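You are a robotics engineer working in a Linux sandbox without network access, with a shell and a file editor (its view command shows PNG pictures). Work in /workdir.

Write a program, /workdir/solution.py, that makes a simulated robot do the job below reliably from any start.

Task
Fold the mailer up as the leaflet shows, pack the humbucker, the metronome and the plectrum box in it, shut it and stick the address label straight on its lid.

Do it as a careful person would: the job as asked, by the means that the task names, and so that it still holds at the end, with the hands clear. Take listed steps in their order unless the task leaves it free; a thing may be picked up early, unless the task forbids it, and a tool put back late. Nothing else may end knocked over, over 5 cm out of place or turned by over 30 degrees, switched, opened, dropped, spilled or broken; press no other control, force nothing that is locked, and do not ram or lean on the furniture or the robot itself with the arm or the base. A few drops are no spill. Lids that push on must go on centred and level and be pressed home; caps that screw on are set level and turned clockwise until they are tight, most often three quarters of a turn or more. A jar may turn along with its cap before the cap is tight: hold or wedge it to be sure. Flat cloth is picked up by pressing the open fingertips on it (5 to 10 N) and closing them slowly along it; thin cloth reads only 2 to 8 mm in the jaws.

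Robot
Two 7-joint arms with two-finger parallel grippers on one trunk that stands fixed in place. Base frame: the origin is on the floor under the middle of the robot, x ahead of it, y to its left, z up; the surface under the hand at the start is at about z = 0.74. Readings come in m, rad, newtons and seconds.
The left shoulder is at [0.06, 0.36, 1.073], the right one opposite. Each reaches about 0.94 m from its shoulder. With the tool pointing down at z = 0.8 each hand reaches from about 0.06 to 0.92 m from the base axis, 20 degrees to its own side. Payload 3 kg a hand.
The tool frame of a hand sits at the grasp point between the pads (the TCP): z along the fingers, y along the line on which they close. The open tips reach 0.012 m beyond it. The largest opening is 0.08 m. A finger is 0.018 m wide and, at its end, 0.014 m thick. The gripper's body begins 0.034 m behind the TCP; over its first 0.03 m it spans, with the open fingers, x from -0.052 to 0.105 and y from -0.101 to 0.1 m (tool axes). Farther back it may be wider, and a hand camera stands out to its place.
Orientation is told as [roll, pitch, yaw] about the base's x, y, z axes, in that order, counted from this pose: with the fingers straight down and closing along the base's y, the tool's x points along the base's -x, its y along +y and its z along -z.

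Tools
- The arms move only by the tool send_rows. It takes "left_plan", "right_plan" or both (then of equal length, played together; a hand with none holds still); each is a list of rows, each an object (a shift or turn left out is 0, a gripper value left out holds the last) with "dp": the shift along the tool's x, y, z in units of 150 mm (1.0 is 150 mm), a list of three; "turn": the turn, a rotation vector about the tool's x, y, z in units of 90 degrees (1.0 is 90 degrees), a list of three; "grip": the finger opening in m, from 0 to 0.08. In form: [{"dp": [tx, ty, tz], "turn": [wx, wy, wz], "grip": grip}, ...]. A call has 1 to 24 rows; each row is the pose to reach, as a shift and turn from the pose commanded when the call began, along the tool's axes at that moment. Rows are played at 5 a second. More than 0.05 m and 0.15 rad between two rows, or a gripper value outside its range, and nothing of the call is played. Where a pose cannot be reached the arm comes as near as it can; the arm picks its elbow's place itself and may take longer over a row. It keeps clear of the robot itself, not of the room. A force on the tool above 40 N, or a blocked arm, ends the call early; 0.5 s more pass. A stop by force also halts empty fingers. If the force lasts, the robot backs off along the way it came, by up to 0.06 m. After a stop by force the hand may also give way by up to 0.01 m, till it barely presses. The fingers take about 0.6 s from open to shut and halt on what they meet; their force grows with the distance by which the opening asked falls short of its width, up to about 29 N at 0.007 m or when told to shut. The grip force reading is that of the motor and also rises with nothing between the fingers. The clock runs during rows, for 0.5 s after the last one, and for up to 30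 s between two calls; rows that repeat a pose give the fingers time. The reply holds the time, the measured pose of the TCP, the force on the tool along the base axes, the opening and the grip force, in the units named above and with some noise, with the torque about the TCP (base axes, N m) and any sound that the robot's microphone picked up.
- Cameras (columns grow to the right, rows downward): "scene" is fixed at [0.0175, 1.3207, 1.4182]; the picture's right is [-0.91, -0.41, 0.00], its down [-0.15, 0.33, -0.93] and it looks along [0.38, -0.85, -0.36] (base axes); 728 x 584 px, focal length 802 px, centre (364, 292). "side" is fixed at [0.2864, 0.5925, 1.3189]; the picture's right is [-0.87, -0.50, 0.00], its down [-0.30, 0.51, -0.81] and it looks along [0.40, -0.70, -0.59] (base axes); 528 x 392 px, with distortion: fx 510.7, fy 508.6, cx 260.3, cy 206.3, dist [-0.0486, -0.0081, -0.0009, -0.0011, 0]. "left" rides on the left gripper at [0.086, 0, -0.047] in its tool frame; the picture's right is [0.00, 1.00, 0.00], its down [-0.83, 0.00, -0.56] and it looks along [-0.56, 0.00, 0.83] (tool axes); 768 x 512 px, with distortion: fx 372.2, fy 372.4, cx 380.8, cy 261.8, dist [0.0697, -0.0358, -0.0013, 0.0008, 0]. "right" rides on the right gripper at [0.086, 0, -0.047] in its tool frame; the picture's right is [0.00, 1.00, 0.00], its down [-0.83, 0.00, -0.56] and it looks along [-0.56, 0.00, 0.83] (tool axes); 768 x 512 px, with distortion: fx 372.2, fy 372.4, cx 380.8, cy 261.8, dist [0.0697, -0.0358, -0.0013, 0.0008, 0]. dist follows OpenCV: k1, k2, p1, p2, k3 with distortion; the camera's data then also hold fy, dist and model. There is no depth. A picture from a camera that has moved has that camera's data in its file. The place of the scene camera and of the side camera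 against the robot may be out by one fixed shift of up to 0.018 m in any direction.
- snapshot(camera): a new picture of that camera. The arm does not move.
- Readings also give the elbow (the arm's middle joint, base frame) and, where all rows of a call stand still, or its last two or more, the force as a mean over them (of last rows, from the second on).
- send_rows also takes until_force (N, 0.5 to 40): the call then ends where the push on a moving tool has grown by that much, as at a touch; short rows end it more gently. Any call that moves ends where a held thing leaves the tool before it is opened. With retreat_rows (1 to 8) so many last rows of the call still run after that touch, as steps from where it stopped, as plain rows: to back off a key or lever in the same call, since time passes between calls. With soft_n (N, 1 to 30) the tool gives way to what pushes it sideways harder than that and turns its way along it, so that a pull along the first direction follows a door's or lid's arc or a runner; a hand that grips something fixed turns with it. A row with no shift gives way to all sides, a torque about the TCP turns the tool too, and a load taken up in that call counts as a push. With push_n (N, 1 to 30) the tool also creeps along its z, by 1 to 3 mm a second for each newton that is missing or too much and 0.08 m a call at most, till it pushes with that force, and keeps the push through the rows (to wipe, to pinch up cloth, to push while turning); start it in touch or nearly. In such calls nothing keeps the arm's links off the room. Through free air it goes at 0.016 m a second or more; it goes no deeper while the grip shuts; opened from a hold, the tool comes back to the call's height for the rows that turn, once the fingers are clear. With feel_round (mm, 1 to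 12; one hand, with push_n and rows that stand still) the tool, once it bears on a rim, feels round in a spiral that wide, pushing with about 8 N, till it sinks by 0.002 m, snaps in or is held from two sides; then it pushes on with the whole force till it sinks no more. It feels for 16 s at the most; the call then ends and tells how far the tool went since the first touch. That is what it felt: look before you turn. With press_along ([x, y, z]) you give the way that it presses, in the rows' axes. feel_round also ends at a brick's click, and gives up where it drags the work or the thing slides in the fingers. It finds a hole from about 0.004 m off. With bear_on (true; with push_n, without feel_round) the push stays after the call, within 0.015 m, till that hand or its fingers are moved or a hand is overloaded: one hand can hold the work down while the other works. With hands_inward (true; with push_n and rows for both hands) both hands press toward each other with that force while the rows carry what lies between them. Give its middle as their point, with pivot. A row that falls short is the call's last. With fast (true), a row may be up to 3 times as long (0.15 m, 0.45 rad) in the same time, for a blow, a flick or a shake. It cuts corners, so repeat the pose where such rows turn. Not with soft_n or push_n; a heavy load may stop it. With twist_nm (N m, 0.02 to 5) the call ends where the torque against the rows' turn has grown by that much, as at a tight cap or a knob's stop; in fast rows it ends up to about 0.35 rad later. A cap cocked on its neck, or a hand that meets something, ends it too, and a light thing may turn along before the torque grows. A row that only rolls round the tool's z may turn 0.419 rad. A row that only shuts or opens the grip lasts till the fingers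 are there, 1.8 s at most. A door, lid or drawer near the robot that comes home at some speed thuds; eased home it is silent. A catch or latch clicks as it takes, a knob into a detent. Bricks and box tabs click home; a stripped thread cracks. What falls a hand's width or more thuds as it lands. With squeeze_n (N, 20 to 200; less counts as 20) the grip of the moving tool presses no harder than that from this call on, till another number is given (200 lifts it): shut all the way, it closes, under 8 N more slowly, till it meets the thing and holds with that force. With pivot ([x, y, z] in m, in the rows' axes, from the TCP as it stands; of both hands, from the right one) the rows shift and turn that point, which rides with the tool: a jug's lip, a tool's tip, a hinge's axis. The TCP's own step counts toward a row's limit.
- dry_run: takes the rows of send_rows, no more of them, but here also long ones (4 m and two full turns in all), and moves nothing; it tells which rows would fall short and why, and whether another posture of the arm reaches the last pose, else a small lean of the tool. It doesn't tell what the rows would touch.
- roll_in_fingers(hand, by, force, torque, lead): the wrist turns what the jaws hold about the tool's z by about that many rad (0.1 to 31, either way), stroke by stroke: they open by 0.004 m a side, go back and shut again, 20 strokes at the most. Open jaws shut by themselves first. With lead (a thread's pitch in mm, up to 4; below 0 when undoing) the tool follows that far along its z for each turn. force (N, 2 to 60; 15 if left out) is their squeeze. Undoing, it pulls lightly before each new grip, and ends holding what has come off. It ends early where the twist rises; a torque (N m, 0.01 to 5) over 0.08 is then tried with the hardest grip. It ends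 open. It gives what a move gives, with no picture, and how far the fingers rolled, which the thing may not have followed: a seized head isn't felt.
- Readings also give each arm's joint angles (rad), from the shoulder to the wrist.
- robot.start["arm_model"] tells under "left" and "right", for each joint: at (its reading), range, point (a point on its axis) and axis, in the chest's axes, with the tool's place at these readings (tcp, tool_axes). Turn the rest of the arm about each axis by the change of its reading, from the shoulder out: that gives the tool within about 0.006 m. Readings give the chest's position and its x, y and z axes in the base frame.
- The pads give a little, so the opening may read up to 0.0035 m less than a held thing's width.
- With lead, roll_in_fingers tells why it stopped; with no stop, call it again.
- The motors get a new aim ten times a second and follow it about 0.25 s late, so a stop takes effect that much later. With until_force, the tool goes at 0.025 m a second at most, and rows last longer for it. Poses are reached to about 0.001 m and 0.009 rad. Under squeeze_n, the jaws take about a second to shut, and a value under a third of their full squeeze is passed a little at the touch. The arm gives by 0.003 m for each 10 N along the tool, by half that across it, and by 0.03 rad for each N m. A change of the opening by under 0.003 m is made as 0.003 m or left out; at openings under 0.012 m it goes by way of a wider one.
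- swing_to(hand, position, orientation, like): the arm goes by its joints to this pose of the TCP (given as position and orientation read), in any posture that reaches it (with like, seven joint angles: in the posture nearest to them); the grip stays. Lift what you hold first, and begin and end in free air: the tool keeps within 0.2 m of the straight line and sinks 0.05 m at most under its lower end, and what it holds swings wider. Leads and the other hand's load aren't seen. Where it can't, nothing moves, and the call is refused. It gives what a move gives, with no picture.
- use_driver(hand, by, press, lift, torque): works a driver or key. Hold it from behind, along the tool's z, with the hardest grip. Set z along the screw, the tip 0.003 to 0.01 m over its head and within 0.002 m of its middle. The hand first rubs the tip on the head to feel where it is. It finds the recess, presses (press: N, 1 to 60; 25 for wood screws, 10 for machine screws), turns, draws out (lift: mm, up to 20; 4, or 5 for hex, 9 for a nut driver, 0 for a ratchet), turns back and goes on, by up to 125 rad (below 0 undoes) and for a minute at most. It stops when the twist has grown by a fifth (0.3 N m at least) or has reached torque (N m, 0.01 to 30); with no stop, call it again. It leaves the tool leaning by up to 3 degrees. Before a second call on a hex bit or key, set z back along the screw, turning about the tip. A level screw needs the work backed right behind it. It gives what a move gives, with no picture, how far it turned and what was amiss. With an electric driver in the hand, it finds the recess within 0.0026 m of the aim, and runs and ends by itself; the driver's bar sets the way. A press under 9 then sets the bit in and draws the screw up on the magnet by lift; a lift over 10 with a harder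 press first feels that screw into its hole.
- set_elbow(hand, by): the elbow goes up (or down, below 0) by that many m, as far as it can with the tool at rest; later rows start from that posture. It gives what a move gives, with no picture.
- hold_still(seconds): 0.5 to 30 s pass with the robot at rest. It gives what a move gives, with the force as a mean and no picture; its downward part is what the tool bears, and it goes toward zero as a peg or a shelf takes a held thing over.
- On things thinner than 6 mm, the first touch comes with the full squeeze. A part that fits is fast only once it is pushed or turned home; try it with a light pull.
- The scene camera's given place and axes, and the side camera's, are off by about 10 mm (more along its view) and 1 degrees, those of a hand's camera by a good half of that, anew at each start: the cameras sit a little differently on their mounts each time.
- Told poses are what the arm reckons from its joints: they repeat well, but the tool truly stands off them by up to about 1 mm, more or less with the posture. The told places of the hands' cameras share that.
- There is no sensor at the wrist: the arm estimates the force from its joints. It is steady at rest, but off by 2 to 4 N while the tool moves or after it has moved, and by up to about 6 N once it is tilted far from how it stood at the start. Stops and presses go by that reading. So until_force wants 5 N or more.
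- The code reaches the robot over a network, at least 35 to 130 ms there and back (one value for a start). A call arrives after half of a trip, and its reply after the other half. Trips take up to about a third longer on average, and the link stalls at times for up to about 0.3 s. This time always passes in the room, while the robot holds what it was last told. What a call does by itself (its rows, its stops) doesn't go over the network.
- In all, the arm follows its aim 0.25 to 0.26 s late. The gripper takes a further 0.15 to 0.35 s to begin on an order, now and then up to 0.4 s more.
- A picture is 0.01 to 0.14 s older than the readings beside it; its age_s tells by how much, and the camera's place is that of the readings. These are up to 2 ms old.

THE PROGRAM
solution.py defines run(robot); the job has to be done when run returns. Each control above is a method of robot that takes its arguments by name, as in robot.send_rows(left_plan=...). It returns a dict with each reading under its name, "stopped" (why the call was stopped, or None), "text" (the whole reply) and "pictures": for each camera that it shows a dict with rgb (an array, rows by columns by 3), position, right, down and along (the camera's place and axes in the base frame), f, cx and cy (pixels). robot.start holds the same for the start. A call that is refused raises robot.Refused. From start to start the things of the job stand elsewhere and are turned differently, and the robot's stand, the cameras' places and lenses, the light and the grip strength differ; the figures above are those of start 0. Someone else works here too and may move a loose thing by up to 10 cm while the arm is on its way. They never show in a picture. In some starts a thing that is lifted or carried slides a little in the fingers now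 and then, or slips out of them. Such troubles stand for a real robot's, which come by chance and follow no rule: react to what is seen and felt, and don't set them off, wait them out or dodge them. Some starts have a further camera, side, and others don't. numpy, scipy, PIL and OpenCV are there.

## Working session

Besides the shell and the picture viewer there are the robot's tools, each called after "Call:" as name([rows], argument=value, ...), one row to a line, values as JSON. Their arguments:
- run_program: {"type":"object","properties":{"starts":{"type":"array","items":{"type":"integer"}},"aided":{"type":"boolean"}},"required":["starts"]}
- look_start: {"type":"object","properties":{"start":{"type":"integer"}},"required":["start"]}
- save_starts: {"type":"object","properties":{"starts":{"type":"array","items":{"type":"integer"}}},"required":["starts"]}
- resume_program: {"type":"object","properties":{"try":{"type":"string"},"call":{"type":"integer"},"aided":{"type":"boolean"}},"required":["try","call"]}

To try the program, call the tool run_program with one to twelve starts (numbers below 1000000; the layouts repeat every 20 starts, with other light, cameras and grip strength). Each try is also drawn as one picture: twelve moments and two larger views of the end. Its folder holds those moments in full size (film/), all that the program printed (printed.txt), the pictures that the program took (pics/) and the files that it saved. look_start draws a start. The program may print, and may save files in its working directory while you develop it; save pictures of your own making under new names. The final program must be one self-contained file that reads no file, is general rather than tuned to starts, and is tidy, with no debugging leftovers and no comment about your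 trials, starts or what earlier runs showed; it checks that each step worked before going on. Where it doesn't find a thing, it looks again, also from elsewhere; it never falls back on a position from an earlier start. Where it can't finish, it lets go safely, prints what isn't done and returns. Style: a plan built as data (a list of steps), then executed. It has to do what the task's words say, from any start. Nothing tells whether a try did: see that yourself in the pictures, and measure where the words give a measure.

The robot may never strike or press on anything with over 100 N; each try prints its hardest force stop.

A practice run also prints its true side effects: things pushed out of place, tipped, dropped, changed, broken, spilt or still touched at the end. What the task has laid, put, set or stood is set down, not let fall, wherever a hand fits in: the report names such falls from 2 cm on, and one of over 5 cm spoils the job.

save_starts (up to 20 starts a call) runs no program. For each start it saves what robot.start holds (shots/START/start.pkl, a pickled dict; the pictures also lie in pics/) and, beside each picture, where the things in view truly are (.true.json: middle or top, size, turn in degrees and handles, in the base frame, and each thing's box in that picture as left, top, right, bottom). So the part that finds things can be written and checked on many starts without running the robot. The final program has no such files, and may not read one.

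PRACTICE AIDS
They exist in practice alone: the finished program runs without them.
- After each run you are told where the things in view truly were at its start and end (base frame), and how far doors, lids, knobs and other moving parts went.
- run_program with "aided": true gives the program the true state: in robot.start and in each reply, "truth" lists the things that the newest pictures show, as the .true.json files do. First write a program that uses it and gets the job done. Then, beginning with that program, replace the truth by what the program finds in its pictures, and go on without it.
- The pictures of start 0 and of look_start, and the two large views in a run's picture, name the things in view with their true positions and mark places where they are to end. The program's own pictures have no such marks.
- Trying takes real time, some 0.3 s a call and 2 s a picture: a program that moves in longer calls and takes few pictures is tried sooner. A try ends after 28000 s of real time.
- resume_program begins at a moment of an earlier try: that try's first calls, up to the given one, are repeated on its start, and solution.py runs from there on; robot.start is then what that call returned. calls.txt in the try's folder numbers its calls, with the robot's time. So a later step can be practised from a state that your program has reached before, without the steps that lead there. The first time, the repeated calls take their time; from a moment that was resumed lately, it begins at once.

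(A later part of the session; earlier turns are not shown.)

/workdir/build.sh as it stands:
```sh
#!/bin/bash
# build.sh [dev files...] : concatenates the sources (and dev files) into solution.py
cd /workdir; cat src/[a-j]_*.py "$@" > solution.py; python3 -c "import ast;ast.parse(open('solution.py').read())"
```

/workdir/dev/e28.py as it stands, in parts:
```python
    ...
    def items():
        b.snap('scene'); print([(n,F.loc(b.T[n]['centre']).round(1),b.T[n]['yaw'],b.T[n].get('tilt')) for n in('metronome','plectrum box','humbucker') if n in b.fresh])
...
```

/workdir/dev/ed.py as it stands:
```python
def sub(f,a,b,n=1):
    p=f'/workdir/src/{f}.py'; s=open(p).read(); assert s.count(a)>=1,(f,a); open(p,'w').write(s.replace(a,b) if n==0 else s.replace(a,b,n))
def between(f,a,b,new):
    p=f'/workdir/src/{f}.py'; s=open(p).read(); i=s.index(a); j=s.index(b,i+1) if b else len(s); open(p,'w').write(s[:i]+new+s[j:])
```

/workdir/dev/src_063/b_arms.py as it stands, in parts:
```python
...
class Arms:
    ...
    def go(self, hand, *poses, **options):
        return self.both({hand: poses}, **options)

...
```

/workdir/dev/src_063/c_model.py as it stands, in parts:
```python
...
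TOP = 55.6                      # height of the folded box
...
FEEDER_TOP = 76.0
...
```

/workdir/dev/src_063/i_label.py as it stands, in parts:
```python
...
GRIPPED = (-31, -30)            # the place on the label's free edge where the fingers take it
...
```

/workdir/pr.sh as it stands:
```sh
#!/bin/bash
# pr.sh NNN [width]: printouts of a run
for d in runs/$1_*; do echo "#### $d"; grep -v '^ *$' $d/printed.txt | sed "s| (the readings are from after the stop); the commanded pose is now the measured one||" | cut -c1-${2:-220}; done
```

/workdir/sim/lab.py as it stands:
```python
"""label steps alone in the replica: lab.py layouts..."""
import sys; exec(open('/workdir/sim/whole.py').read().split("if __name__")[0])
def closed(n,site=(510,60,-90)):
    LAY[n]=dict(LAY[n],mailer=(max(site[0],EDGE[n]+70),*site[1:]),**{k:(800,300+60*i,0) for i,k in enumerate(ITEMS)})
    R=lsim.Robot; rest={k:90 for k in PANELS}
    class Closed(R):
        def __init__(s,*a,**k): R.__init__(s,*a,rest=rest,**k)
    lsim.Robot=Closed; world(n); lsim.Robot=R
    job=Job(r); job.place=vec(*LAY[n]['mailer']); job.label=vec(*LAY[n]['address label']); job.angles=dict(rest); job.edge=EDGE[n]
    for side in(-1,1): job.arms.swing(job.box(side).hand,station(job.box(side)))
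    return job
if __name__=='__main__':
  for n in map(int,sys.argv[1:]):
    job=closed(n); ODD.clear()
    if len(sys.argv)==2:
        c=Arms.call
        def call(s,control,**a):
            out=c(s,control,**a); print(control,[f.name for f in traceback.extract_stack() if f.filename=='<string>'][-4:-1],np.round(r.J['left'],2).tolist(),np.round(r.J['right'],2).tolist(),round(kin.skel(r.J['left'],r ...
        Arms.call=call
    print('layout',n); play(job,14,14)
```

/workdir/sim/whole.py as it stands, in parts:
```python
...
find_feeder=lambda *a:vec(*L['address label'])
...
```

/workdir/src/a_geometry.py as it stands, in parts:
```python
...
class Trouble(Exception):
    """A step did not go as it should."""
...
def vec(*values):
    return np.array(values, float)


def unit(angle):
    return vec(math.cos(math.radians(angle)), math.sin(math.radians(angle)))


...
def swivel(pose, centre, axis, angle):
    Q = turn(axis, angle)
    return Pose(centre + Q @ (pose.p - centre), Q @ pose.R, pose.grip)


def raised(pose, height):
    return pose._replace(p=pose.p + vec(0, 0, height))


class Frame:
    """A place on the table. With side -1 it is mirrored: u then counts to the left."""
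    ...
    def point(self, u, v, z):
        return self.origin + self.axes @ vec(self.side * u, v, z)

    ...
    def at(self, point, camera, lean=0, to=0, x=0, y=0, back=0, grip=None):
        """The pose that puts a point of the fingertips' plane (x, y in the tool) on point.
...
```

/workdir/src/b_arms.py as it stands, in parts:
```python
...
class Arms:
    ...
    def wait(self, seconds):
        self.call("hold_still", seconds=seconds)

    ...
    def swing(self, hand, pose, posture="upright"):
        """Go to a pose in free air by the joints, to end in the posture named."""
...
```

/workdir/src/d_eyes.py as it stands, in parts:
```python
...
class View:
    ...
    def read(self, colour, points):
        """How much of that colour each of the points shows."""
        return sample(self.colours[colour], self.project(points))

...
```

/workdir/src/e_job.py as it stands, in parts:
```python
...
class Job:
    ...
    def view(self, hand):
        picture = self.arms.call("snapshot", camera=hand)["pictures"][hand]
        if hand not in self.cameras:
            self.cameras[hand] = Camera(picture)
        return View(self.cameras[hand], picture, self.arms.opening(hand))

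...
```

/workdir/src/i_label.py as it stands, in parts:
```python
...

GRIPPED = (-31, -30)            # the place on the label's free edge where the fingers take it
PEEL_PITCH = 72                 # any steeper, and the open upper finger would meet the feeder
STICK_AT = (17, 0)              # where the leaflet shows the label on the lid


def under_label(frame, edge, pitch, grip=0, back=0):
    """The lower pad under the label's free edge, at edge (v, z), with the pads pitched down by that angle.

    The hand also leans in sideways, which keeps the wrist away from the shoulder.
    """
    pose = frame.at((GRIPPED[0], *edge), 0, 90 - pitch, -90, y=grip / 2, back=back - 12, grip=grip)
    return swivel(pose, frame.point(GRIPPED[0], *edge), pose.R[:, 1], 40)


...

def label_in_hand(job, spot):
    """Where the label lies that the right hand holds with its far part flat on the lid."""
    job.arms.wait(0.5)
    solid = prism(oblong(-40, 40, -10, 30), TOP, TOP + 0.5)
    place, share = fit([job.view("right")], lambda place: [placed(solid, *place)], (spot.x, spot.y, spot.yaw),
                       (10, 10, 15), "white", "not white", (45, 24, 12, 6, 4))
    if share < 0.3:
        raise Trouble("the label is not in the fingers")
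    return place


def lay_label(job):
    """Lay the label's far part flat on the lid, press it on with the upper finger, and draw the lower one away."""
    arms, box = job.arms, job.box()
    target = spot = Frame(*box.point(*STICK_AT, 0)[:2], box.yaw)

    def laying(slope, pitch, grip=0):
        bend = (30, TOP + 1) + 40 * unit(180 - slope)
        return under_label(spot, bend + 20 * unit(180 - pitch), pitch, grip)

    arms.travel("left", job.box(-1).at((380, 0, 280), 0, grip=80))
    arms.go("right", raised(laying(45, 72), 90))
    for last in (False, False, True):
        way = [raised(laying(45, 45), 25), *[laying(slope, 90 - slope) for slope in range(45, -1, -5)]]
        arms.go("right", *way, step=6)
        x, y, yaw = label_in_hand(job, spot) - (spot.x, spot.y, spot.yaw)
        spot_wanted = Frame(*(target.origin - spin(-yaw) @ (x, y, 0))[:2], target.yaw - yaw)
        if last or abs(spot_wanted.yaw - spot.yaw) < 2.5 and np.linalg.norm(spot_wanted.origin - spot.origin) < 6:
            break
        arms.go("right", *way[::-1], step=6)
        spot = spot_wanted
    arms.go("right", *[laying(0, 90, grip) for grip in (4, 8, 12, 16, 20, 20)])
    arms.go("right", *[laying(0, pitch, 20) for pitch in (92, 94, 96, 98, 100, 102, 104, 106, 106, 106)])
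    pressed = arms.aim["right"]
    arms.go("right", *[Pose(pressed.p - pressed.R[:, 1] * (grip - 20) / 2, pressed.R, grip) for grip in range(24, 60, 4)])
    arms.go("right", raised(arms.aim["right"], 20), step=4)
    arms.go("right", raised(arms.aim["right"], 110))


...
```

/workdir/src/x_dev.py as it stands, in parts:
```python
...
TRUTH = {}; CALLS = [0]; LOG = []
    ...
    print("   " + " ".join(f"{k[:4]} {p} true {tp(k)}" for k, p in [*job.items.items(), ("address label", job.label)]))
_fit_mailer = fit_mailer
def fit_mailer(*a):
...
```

```bash
cd /workdir && python3 - <<'EOF'
exec(open('dev/ed.py').read())
sub('i_label','''PEEL_PITCH = 72                 # any steeper, and the open upper finger would meet the feeder
''','')
between('i_label','def under_label','def label_in_hand','''def on_label(label, bend, angle, grip=0, gap=0, back=0, pitch=None):
    """The lower pad under the label's free part, which rises at that angle from its bend (v, z).

    The hand also leans in sideways, which keeps the wrist away from the shoulder.
    """
    edge = (GRIPPED, *(bend + 20 * unit(180 - angle) - (gap, 0)))
    pose = label.at(edge, 0, 90 - (pitch or angle), -90, y=grip / 2, back=back - 12, grip=grip)
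    return swivel(pose, label.point(*edge), pose.R[:, 1], 30)


def beside_feeder(feeder, height, grip):
    pose = on_label(feeder, (0, height), 90, grip)
    return pose._replace(p=vec(max(pose.p[0], 500), pose.p[1] + 60, pose.p[2]))


def sight_label(job):
    job.arms.swing("right", beside_feeder(Frame(*job.label), 170, 80), "lean in")
    for height, reach in ((170, 130), (270, 200)):
        job.arms.go("right", beside_feeder(Frame(*job.label), height, 80))
        job.arms.wait(0.5)
        place = find_feeder([job.view("right")], job.label, (reach, reach, 45))
        if place is not None:
            job.label = place
            return Frame(*place)
    raise Trouble("the label is not in sight")


def peel_label(job):
    """Bend the label's free part up with one pad, pinch it, and roll the label off the feeder."""
    arms, feeder = job.arms, sight_label(job)

    def bent(angle, grip=80, gap=0, back=0):    # any steeper than 72, and the open upper finger would meet the feeder
        return on_label(feeder, (-10, FEEDER_TOP - 0.5), angle, grip, gap, back, max(angle, 72))

    arms.go("right", beside_feeder(feeder, 130, 80), bent(-20, 80, 5, 35), bent(-20, 80, 5))
    arms.go("right", *map(bent, np.linspace(0, 72, 10)), step=4)
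    arms.go("right", *[bent(np.interp(grip, (0, 50), (90, 72)), grip) for grip in (*range(75, 10, -5), 0, 0, 0, 0)])
    rolled = [swivel(bent(90, 0), feeder.point(-13, 0, FEEDER_TOP), feeder.axes[:, 1], angle) for angle in range(2, 22, 2)]
    arms.go("right", *rolled, raised(rolled[-1], 8), step=2.5)
    arms.go("right", on_label(feeder, (15, FEEDER_TOP + 50), 90), step=5)
    arms.go("right", beside_feeder(feeder, 170, 0))


''')
sub('i_label','''GRIPPED = (-31, -30)            # the place on the label's free edge where the fingers take it''','''GRIPPED = -31                   # where along the label's free edge the fingers take it''')
sub('i_label','''        bend = (30, TOP + 1) + 40 * unit(180 - slope)
        return under_label(spot, bend + 20 * unit(180 - pitch), pitch, grip)
''','''        return on_label(spot, (30, TOP + 1) + 40 * unit(180 - slope), pitch, grip)
''')
sub('i_label','raised(laying(45, 72), 90)','raised(laying(45, 90), 90)')
EOF
python3 sim/lab.py 8 2>&1 | cut -c1-300 | sed "s/\[0.[0-9]*, -0.[0-9]*, -0.[0-9]*, 2.[0-9]*, [^]]*\] \[/[/"; grep -n "watch" sim/lsim.py | cut -c1-700
```

```text
layout 8
== 14 lay the label on the lid
swing_to ['stick_label', 'peel_label', 'sight_label'] [0.12, -0.09, -0.02, 2.63, -0.99, 0.56, -1.22] 0.522 {}
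hold_still ['peel_label', 'sight_label', 'swing'] [0.12, -0.09, -0.02, 2.63, -0.99, 0.56, -1.22] 0.522 {}
send_rows ['sight_label', 'swing', 'go'] [0.12, -0.09, -0.02, 2.63, -0.99, 0.56, -1.22] 0.522 {}
send_rows ['peel_label', 'sight_label', 'go'] [0.12, -0.09, -0.02, 2.63, -0.99, 0.56, -1.22] 0.522 {}
hold_still ['stick_label', 'peel_label', 'sight_label'] [0.12, -0.09, -0.02, 2.63, -0.99, 0.56, -1.22] 0.522 {}
send_rows ['stick_label', 'peel_label', 'go'] [-0.08, 0.22, -0.12, 2.54, -2.51, 0.25, 0.21] 0.651 {'watch elbow y': -0.43}
send_rows ['stick_label', 'peel_label', 'go'] [-0.03, 0.16, -0.16, 2.54, -2.33, 0.2, 0.03] 0.636 {'watch elbow y': -0.432}
send_rows ['stick_label', 'peel_label', 'go'] [0.07, 0.13, -0.28, 2.65, -1.64, 0.33, -0.78] 0.619 {'watch elbow y': -0.44}
send_rows ['stick_label', 'peel_label', 'go'] [-0.13, 0.08, -0.1, 2.72, -0.48, 0.24, -1.93] 0.673 {'watch elbow y': -0.447}
send_rows ['stick_label', 'peel_label', 'go'] [-0.0, -0.01, -0.14, 2.67, -1.32, 0.39, -1.08] 0.598 {'watch elbow y': -0.433}
send_rows ['stick_label', 'peel_label', 'go'] [0.09, -0.12, -0.06, 2.67, -1.03, 0.53, -1.24] 0.545 {}
send_rows ['lay_label', 'travel', 'go'] [0.09, -0.12, -0.06, 2.67, -1.03, 0.53, -1.24] 0.725 {}
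send_rows ['stick_label', 'lay_label', 'go'] [0.64, 0.65, 0.29, 1.49, -0.48, 1.49, -0.5] 0.261 {}
send_rows ['stick_label', 'lay_label', 'go'] [0.71, 0.71, 0.24, 1.69, -0.72, 1.18, -0.15] 0.299 {}
send_rows ['stick_label', 'lay_label', 'go'] [0.63, 0.81, 0.3, 1.54, -0.56, 1.31, -0.4] 0.295 {}
send_rows ['stick_label', 'lay_label', 'go'] [0.63, 0.83, 0.29, 1.5, -0.56, 1.32, -0.42] 0.295 {}
send_rows ['stick_label', 'lay_label', 'go'] [0.59, 0.98, 0.34, 1.25, -0.42, 1.56, -0.64] 0.305 {}
send_rows ['stick_label', 'lay_label', 'go'] [0.59, 1.01, 0.33, 1.2, -0.43, 1.57, -0.66] 0.308 {}
Trouble while trying to lay the label on the lid: right force passed its limit [-11.3  -0.5  40.2]
send_rows ['carry_out', 'back_off', 'go'] [0.59, 1.01, 0.33, 1.2, -0.43, 1.57, -0.66] 0.309 {}
send_rows ['carry_out', 'back_off', 'go'] [0.59, 1.01, 0.33, 1.2, -0.43, 1.57, -0.66] 0.347 {}
send_rows ['carry_out', 'back_off', 'go'] [0.59, 0.95, 0.34, 1.28, -0.44, 1.52, -0.62] 0.338 {}
send_rows ['carry_out', 'back_off', 'go'] [0.66, 0.91, 0.34, 0.92, -0.42, 1.9, -0.7] 0.245 {}
send_rows ['play', 'carry_out', 'back_off'] [0.15, 0.09, 0.26, 2.03, -0.41, 1.47, -1.09] 0.381 {}
swing_to ['play', 'carry_out', 'back_off'] [0.15, 0.09, 0.26, 2.03, -0.41, 1.47, -1.09] 0.387 {}
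hold_still ['carry_out', 'back_off', 'swing'] [0.15, 0.09, 0.26, 2.03, -0.41, 1.47, -1.09] 0.387 {}
send_rows ['back_off', 'swing', 'go'] [0.15, 0.09, 0.26, 2.03, -0.41, 1.47, -1.09] 0.387 {}
swing_to ['play', 'carry_out', 'back_off'] [0.33, -0.3, -0.05, 2.47, -0.02, 0.97, 0.29] 0.48 {}
hold_still ['carry_out', 'back_off', 'swing'] [0.33, -0.3, -0.05, 2.47, -0.02, 0.97, 0.29] 0.48 {}
send_rows ['back_off', 'swing', 'go'] [0.33, -0.3, -0.05, 2.47, -0.02, 0.97, 0.3] 0.48 {}
send_rows ['views_from', 'travel', 'go'] [0.56, 0.33, 0.16, 1.92, -0.07, 0.89, 0.76] 0.204 {}
hold_still ['<lambda>', 'find_label_on_lid', 'views_from'] [0.56, 0.33, 0.16, 1.92, -0.07, 0.89, 0.76] 0.204 {}
    True t=54 [510.4  60.1 -90.2] fw90 bw91 l92 tf90 lfe90 lbe90 low90 lwt90 liw90 llw90 rfe90 rbe90 row90 rwt90 riw90 rlw90 | [800. 300.   0.] [800. 360.  -0.] [811.2 435.7  -0.3]
70:    def __init__(s,pose=(0.53,0,-90),edge=0.41,items={},feeder=None,rest={},watch=True):
77:        s.latched=set(); s.click=False; s.cmd={}; s.g={'left':.08,'right':.08}; s.gnow=dict(s.g); s.hits={}; s.shots=[]; s.watch=watch; s.F={h:np.zeros(3) for h in s.g}; s.calls=0
129:        if s.watch:
131:            if odd and s.watch is True: print('   !! t=%.1f'%s.d.time,odd)
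132:            if callable(s.watch): s.watch(odd,s.arm)
133:        if s.watch is True and s.arm: print('   ?? t=%.1f'%s.d.time,s.arm)
```

```bash
cd /workdir && sed -i 's/Pose(pressed.p - pressed.R\[:, 1\]/Pose(pressed.p + pressed.R[:, 1]/' src/i_label.py && grep -n "elbow y" sim/lsim.py | cut -c1-500; (timeout 500 python3 sim/lab.py 0 1 2 3 4 5 6 7 8 9 > /tmp/l1.txt 2>&1 & timeout 500 python3 sim/lab.py 10 11 12 13 14 15 16 17 18 19 > /tmp/l2.txt 2>&1; wait); cat /tmp/l1.txt /tmp/l2.txt | grep -v "^==" | cut -c1-330 | sed 's/ t=.*//' | tr '\n' ' ' | sed 's/layout/\nlayout/g; s/  */ /g'
```

```text
153:            if h=='right' and P[:,1].min()<-.41: s.arm['elbow y']=min(s.arm.get('elbow y',0),round(float(P[:,1].min()),3))

layout 0 True 
layout 1 True !! watch elbow y -0.412 
layout 2 True 
layout 3 True 
layout 4 True 
layout 5 True !! watch right q4 2.94 
layout 6 True 
layout 7 True 
layout 8 True !! watch elbow y -0.447 
layout 9 True 
layout 10 True 
layout 11 True 
layout 12 True 
layout 13 True 
layout 14 True 
layout 15 True 
layout 16 True 
layout 17 True 
layout 18 True 
layout 19 True !! watch right q4 2.94 
```

```bash
cd /workdir && python3 - <<'EOF'
exec(open('dev/ed.py').read())
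sub('x_dev','''_fit_mailer = fit_mailer''','''_label_in_hand = label_in_hand
def label_in_hand(job, spot):
    try: out = _label_in_hand(job, spot); print("   label in hand", out, "meant", vec(spot.x, spot.y, spot.yaw)); return out
    finally: print("   true label", {k: v for k, v in TRUTH.get("address label", {}).items() if k in ("centre", "yaw", "tilt", "foot_top_z")})
_find_label_on_lid = find_label_on_lid
def find_label_on_lid(job):
    out = _find_label_on_lid(job); print("   label on lid", out, {k: v for k, v in TRUTH.get("address label", {}).items() if k in ("centre", "yaw", "tilt", "foot_top_z")}); return out
_fit_mailer = fit_mailer''')
EOF
./build.sh src/x_dev.py
```

```text
(no output)
```

Call:
resume_program(try="063_start1", call=289, aided=true)

```text
start 1: the program ran to its end; ended at 807 s after 197 calls; force stops 2, the hardest at 45 N; side effects: po mailer on the floor; picture: runs/064_start1/film.png
truly, at the start (base frame, m): mailer middle [0.521, -0.018, 0.741], turned -91.0 degrees; humbucker middle [0.586, 0.333, 0.75], turned 125.0 degrees; mailer inside top [0.525, -0.018, 0.743], turned -91.0 degrees; metronome middle [0.635, 0.217, 0.749], turned 26.0 degrees; plectrum box middle [0.737, 0.342, 0.749], turned 141.0 degrees; address label middle [0.647, -0.33, 0.816], turned -109.0 degrees; power lead middle [0.575, 0.472, 0.742]; power plug middle [0.687, 0.451, 0.745], turned 90.0 degrees; power plug middle [0.687, 0.493, 0.745], turned 90.0 degrees; patch lead middle [0.573, 0.558, 0.743]; patch plug middle [0.694, 0.537, 0.746], turned 90.0 degrees; mailer right back ear middle [0.594, -0.137, 0.741], turned to 0.0 degrees (shut 90.0, open 0.0); mailer right wall top middle [0.517, -0.172, 0.741], turned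 to 0.0 degrees (shut 90.0, open 0.0); mailer right inner wall middle [0.516, -0.201, 0.741], turned to 0.0 degrees (shut 90.0, open 0.0); mailer right lid wing middle [0.673, -0.128, 0.741], turned to 0.0 degrees (shut 90.0, open 0.0); patch plug middle [0.694, 0.579, 0.746], turned 90.0 degrees
truly, at the end (base frame, m): mailer middle [0.337, -0.029, 0.092], turned 7.0 degrees; humbucker middle [0.391, 0.096, 0.027], turned 26.0 degrees; mailer inside top [0.336, -0.029, 0.088], turned 7.0 degrees; metronome middle [0.305, 0.035, 0.04], turned -90.0 degrees; plectrum box middle [0.385, 0.033, 0.019], turned 93.0 degrees; address label middle [0.647, -0.33, 0.816], turned -109.0 degrees; power lead middle [0.575, 0.472, 0.742]; label feeder middle [0.697, -0.347, 0.777], turned -109.0 degrees; power plug middle [0.687, 0.451, 0.745], turned 90.0 degrees
truly, parts that move: mailer right back ear turns from 90 (shut) to 0 (open) degrees: 0 at the start, -1 to 142.8 on the way, 89.4 at the end; mailer right wall top turns from 90 (shut) to 0 (open) degrees: 0 at the start, 0 to 99.5 on the way, 95 at the end; mailer right inner wall turns from 90 (shut) to 0 (open) degrees: 0 at the start, 0 to 105.9 on the way, 84.2 at the end; mailer right lid wing turns from 90 (shut) to 0 (open) degrees: 0 at the start, -2.8 to 136.2 on the way, 64 at the end; mailer right front ear turns from 90 (shut) to 0 (open) degrees: -0 at the start, -0.1 to 155.2 on the way, 89.4 at the end; mailer left inner wall turns from 90 (shut) to 0 (open) degrees: 0 at the start, -0.1 to 116 on the way, 84.6 at the end; mailer left front ear turns from 90 (shut) to 0 (open) degrees: -0 at the start, -1.5 to 153.3 on the way, 89.4 at the end; mailer right outer wall turns from 90 (shut) to 0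 (open) degrees: -0 at the start, -0 to 90.5 on the way, 89.5 at the end
```

```bash
cd /workdir; ls runs | tail -3
```

```text
063_start5
063_start9
064_start1
```

```bash
cd /workdir; ./pr.sh 064 220; wc -l runs/064_start1/calls.txt
```

```text
#### runs/064_start1
resuming ('063_start1', 10) 0.10000000000002274
== 10 pack the humbucker (call 290, t 498)
   mailer [525.6  57.8 -89.5] err [ 0.6 -0.2  0.5] bw88/89 fw93/90 l7/6 lfe90/89 lbe90/89 low90/90 lwt90/87 liw90/92 rfe90/89 rbe90/89 row90/90 rwt90/90 riw90/90 | 
   humb [524.7  58.1   0. ] true [ 526.   58. -180.] metr [531.8  99.2   0.1] true [531. 116.  -4.] plec [526.   16.2  -0. ] true [ 528.    1. -178.] addr [ 657.7 -298.3 -108.6] true [ 647. -330. -109.]
== 11 fold the lid's left wing (call 325, t 543)
   mailer [526.   56.1 -89.1] err [ 0.  -0.9 -0.1] bw89/89 fw93/90 l6/6 lfe90/89 lbe90/89 low90/90 lwt90/87 liw90/92 rfe90/89 rbe90/89 row90/90 rwt90/90 riw90/90 llw84/81 | 
== 12 fold the lid's right wing (call 352, t 588)
   share 0.71
   mailer [526.4  57.1 -88.8] err [0.4 0.1 0.2] bw90/89 fw93/90 l27/31 lfe90/89 lbe90/89 low90/90 lwt90/87 liw90/92 rfe90/89 rbe90/89 row90/90 rwt90/94 riw90/86 llw84/81 rlw84/78 | 
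== 13 shut the lid (call 379, t 634)
   [407] shut_lid: stopped in row 2 (right hand): the force on the tool passed its limit at 40 N
Trouble while trying to shut the lid: stopped in row 2 (right hand): the force on the tool passed its limit at 40 N
   [408] back_off: stopped in row 1 (right hand): the held thing left the tool; the commanded pose is now the measured one
   [413] back_off: stopped in row 8 (right hand): the arm was blocked (forearm on something outside); the commanded pose is now the measured one
   [417] back_off/swing: stopped (right hand): the arm was blocked (forearm on something outside); the commanded pose is now the measured one
   [419] back_off/swing: stopped in row 2 (right hand): the arm was blocked (forearm on something outside); the commanded pose is now the measured one
   share 0.04
   share 0.06
   [456] shut_lid: stopped in row 2 (right hand): the force on the tool passed its limit at 45 N
Trouble while trying to shut the lid: stopped in row 2 (right hand): the force on the tool passed its limit at 45 N
   [460] back_off:  heard: thud, thud, thud
   [461] back_off: stopped in row 8 (right hand): the arm was blocked (forearm on something outside); the commanded pose is now the measured one
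   share 0.00
   share 0.00
   share 0.07
   share 0.00
   share 0.00
   share 0.02
   share 0.00
   share 0.00
   share 0.03
   mailer [ 463.6   58.8 -111.9] err [ 126.6   87.8 -118.9] bw90/90 fw93/90 l29/28 lfe90/89 lbe90/89 low90/90 lwt90/95 liw90/85 rfe90/89 rbe90/89 row90/90 rwt90/95 riw90/84 llw84/81 rlw84/64 tf48/97 | 
Giving up: the mailer does not look as it should
Not done: shut the lid, lay the label on the lid, press the label on straight
486 runs/064_start1/calls.txt
```

View /workdir/runs/064_start1/film.png

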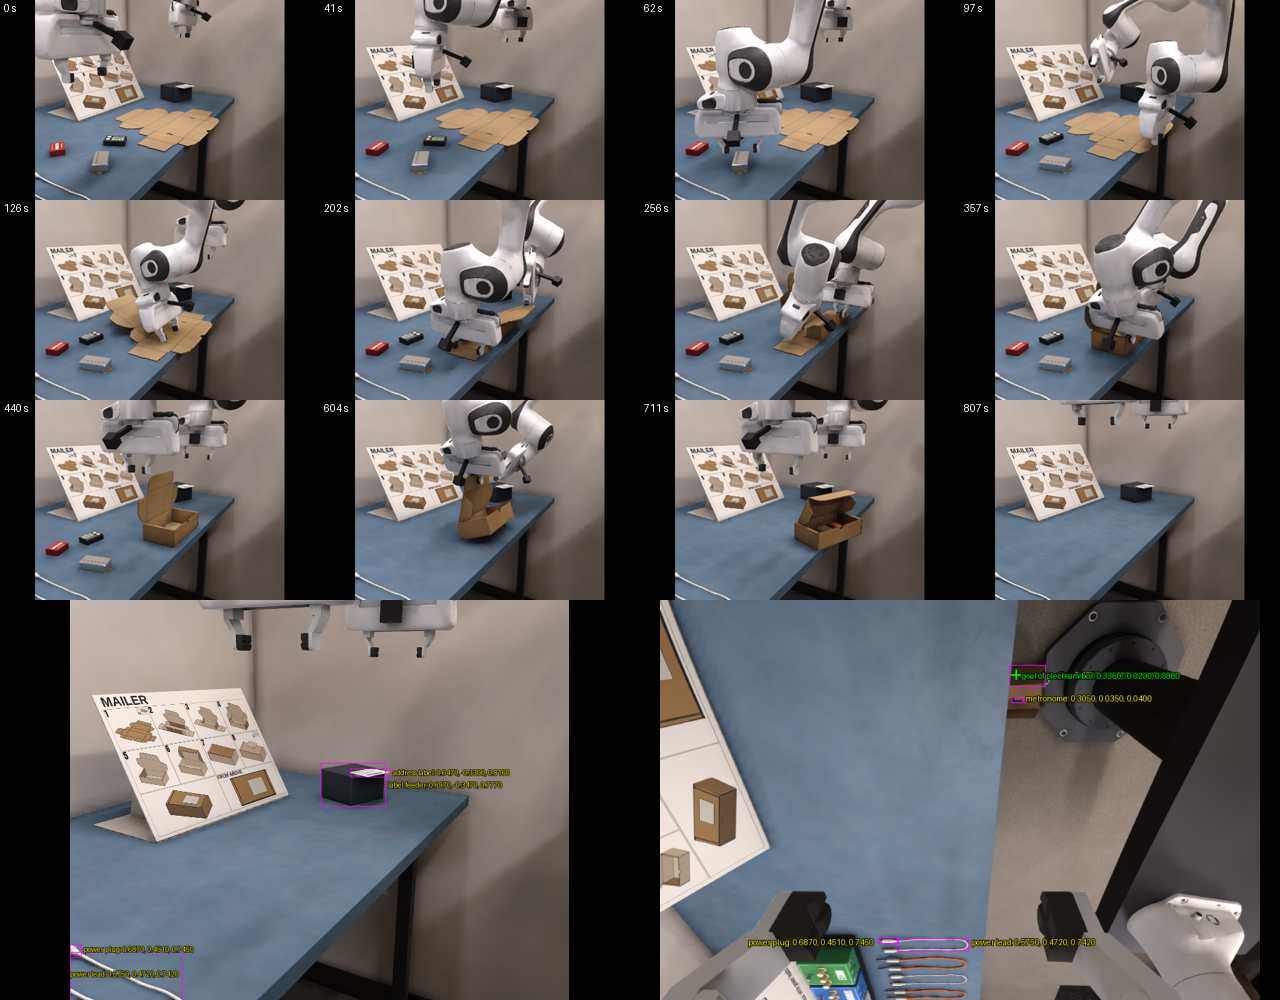

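```bash
cd /workdir; cat tr.sh; ./tr.sh 064_start1 326 420 | cut -c1-200; ls runs/064_start1/film
```

```text
#!/bin/bash
# tr.sh run from to [q]: trace lines
sed -n "$2,$3p" runs/$1/trace.txt | grep -v 'snapshot' | sed 's/  */ /g; s/\[ /[/g; s/send_rows //; s/ (the readings.*//; s/stopped in/STOP/' | if [ -z "$4" ]; then sed 's/ q\[[^]]*\]//g'; else cat; fi | cut -c1-260
00_0s.png
01_41s.png
02_62s.png
03_97s.png
04_126s.png
05_202s.png
06_256s.png
07_357s.png
08_440s.png
09_604s.png
10_711s.png
11_807s.png
```

```bash
cd /workdir; grep -n "def wing" -A32 dev/steps.py | cut -c1-230; grep -n "def wall_hold" -A6 dev/steps.py | cut -c1-230
```

```text
155:def wing_pose(S,a,gap=0,d=33,h=57):
156-    R=S.R(*WING); e=cs(-a); n=V(-e[1],e[0],0); c=V(87+d*e[0],51.5+d*e[1],54.3+h)
157-    m=(S.F.M.T@R).T@(n*V(S.s,1,1)); reach=9*abs(m[0])+14*abs(m[1])+max(18*m[2],0)
158-    return S.at(c+n*(1.4+gap+reach),*WING,g=0)
159-def fold_wing(b,S,top=152,dwell=6,draw=None):
160-    b.swing(S.hand,*S.at((170,60,170),*WING,g=0),fam='C')
161-    b.move(**{S.hand:[wing_pose(S,0,12,45,90),wing_pose(S,0,12)]}); draw and draw('w0')
162-    for a0,a1 in((0,30),(30,60),(60,100),(100,top)):
163-        b.move(**{S.hand:[wing_pose(S,a) for a in np.linspace(a0,a1,5)[1:]]}); b.show(f'wing {a1}'); draw and draw(f'w{a1}')
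164-    b.wait(dwell); b.show('wing top'); b.where(S.hand)
165-    b.move(**{S.hand:[wing_pose(S,a) for a in np.linspace(top,80,5)[1:]]+[wing_pose(S,80,20),wing_pose(S,80,40,h=110)]}); b.show('wing'); b.swing(S.hand,*station(S))
166-def lid_point(lam,r,out=0):
167-    """point r along the lid from its hinge and out above its mid plane, the lid closed by lam"""
168-    e=cs(90+lam); return V(51.5,54.3)+r*e+out*V(e[1],-e[0])
169-def wall_hold(S): return lambda z: S.at((-95.5-max(z-4,0)*.7,0,55.6+z),0,76,180,x=-9,g=68)
170-def fork(S,vz,lean,g,finger=0,u=0,back=0):
171-    """closing across the lid's edge; finger +1 aims the pad of the finger behind, -1 of the one in front"""
172-    return S.at((u,*vz),0,lean,-90,y=-finger*g/2,g=g,back=back)
173-def on_tuck(T,s,out=0,lam=4): return lid_point(lam,99.7)+s*cs(90+T+lam)+out*cs(T+lam)
174-def fold_tuck(b,S,draw=None):
175-    H=S.hand; on=on_tuck
176-    b.move(**{H:[fork(S,(0,260),0,50,u=190),fork(S,(42,240),0,50),fork(S,(45,158),0,50)]},step=0.045); b.move(**{H:[fork(S,(51,158),0,0)]*5}); b.show('tuck pinched'); b.where(H)
177-    b.move(**{H:[fork(S,on(T,2,0,min(T/2,9))-(0,2.5),T+min(T/2,9),0) for T in np.linspace(0,51,8)]}); b.wait(2); b.show('tuck turned'); draw and draw('t65'); b.where(H)
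178-    b.move(**{H:[fork(S,on(T,2,0,l)-(0,1),T+l,0) for T,l in((38,6),(26,2.5))]}); b.move(**{H:[fork(S,on(28,4,0,2),30,30)]*3+[fork(S,on(28,62,0,2),30,30)]}); b.show('tuck free'); b.where(H)
179-def ridge(S,lam,T,s,r,gap=0):
180-    """one fingertip s along the tuck flap, the other r along the lid"""
181-    A=on_tuck(T,s,1.4,lam); B=lid_point(lam,r,1.4+gap); d=B-A
182-    return fork(S,A,math.degrees(math.atan2(d[1],d[0])),np.hypot(*d),-1)
183-def hold_box(b,S):
184-    H=S.other; b.move(**{H:[S.at((-260,0,230),0)]},step=0.045); b.swing(H,*S.at((-230,0,200),0,76,180,g=68),fam='C'); bear(b,H,wall_hold(S),22,50); b.show('held'); b.where(H)
185-def shut(b,S,draw=None,top=100,over=118):
186-    H=S.hand
187-    def tips(T,up=0): return fork(S,on_tuck(T,46,0,1)+(0,1.4+up+14*max(0,math.tan(d2r(T-90)))),0,0)
169:def wall_hold(S): return lambda z: S.at((-95.5-max(z-4,0)*.7,0,55.6+z),0,76,180,x=-9,g=68)
170-def fork(S,vz,lean,g,finger=0,u=0,back=0):
171-    """closing across the lid's edge; finger +1 aims the pad of the finger behind, -1 of the one in front"""
172-    return S.at((u,*vz),0,lean,-90,y=-finger*g/2,g=g,back=back)
173-def on_tuck(T,s,out=0,lam=4): return lid_point(lam,99.7)+s*cs(90+T+lam)+out*cs(T+lam)
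174-def fold_tuck(b,S,draw=None):
175-    H=S.hand; on=on_tuck
```

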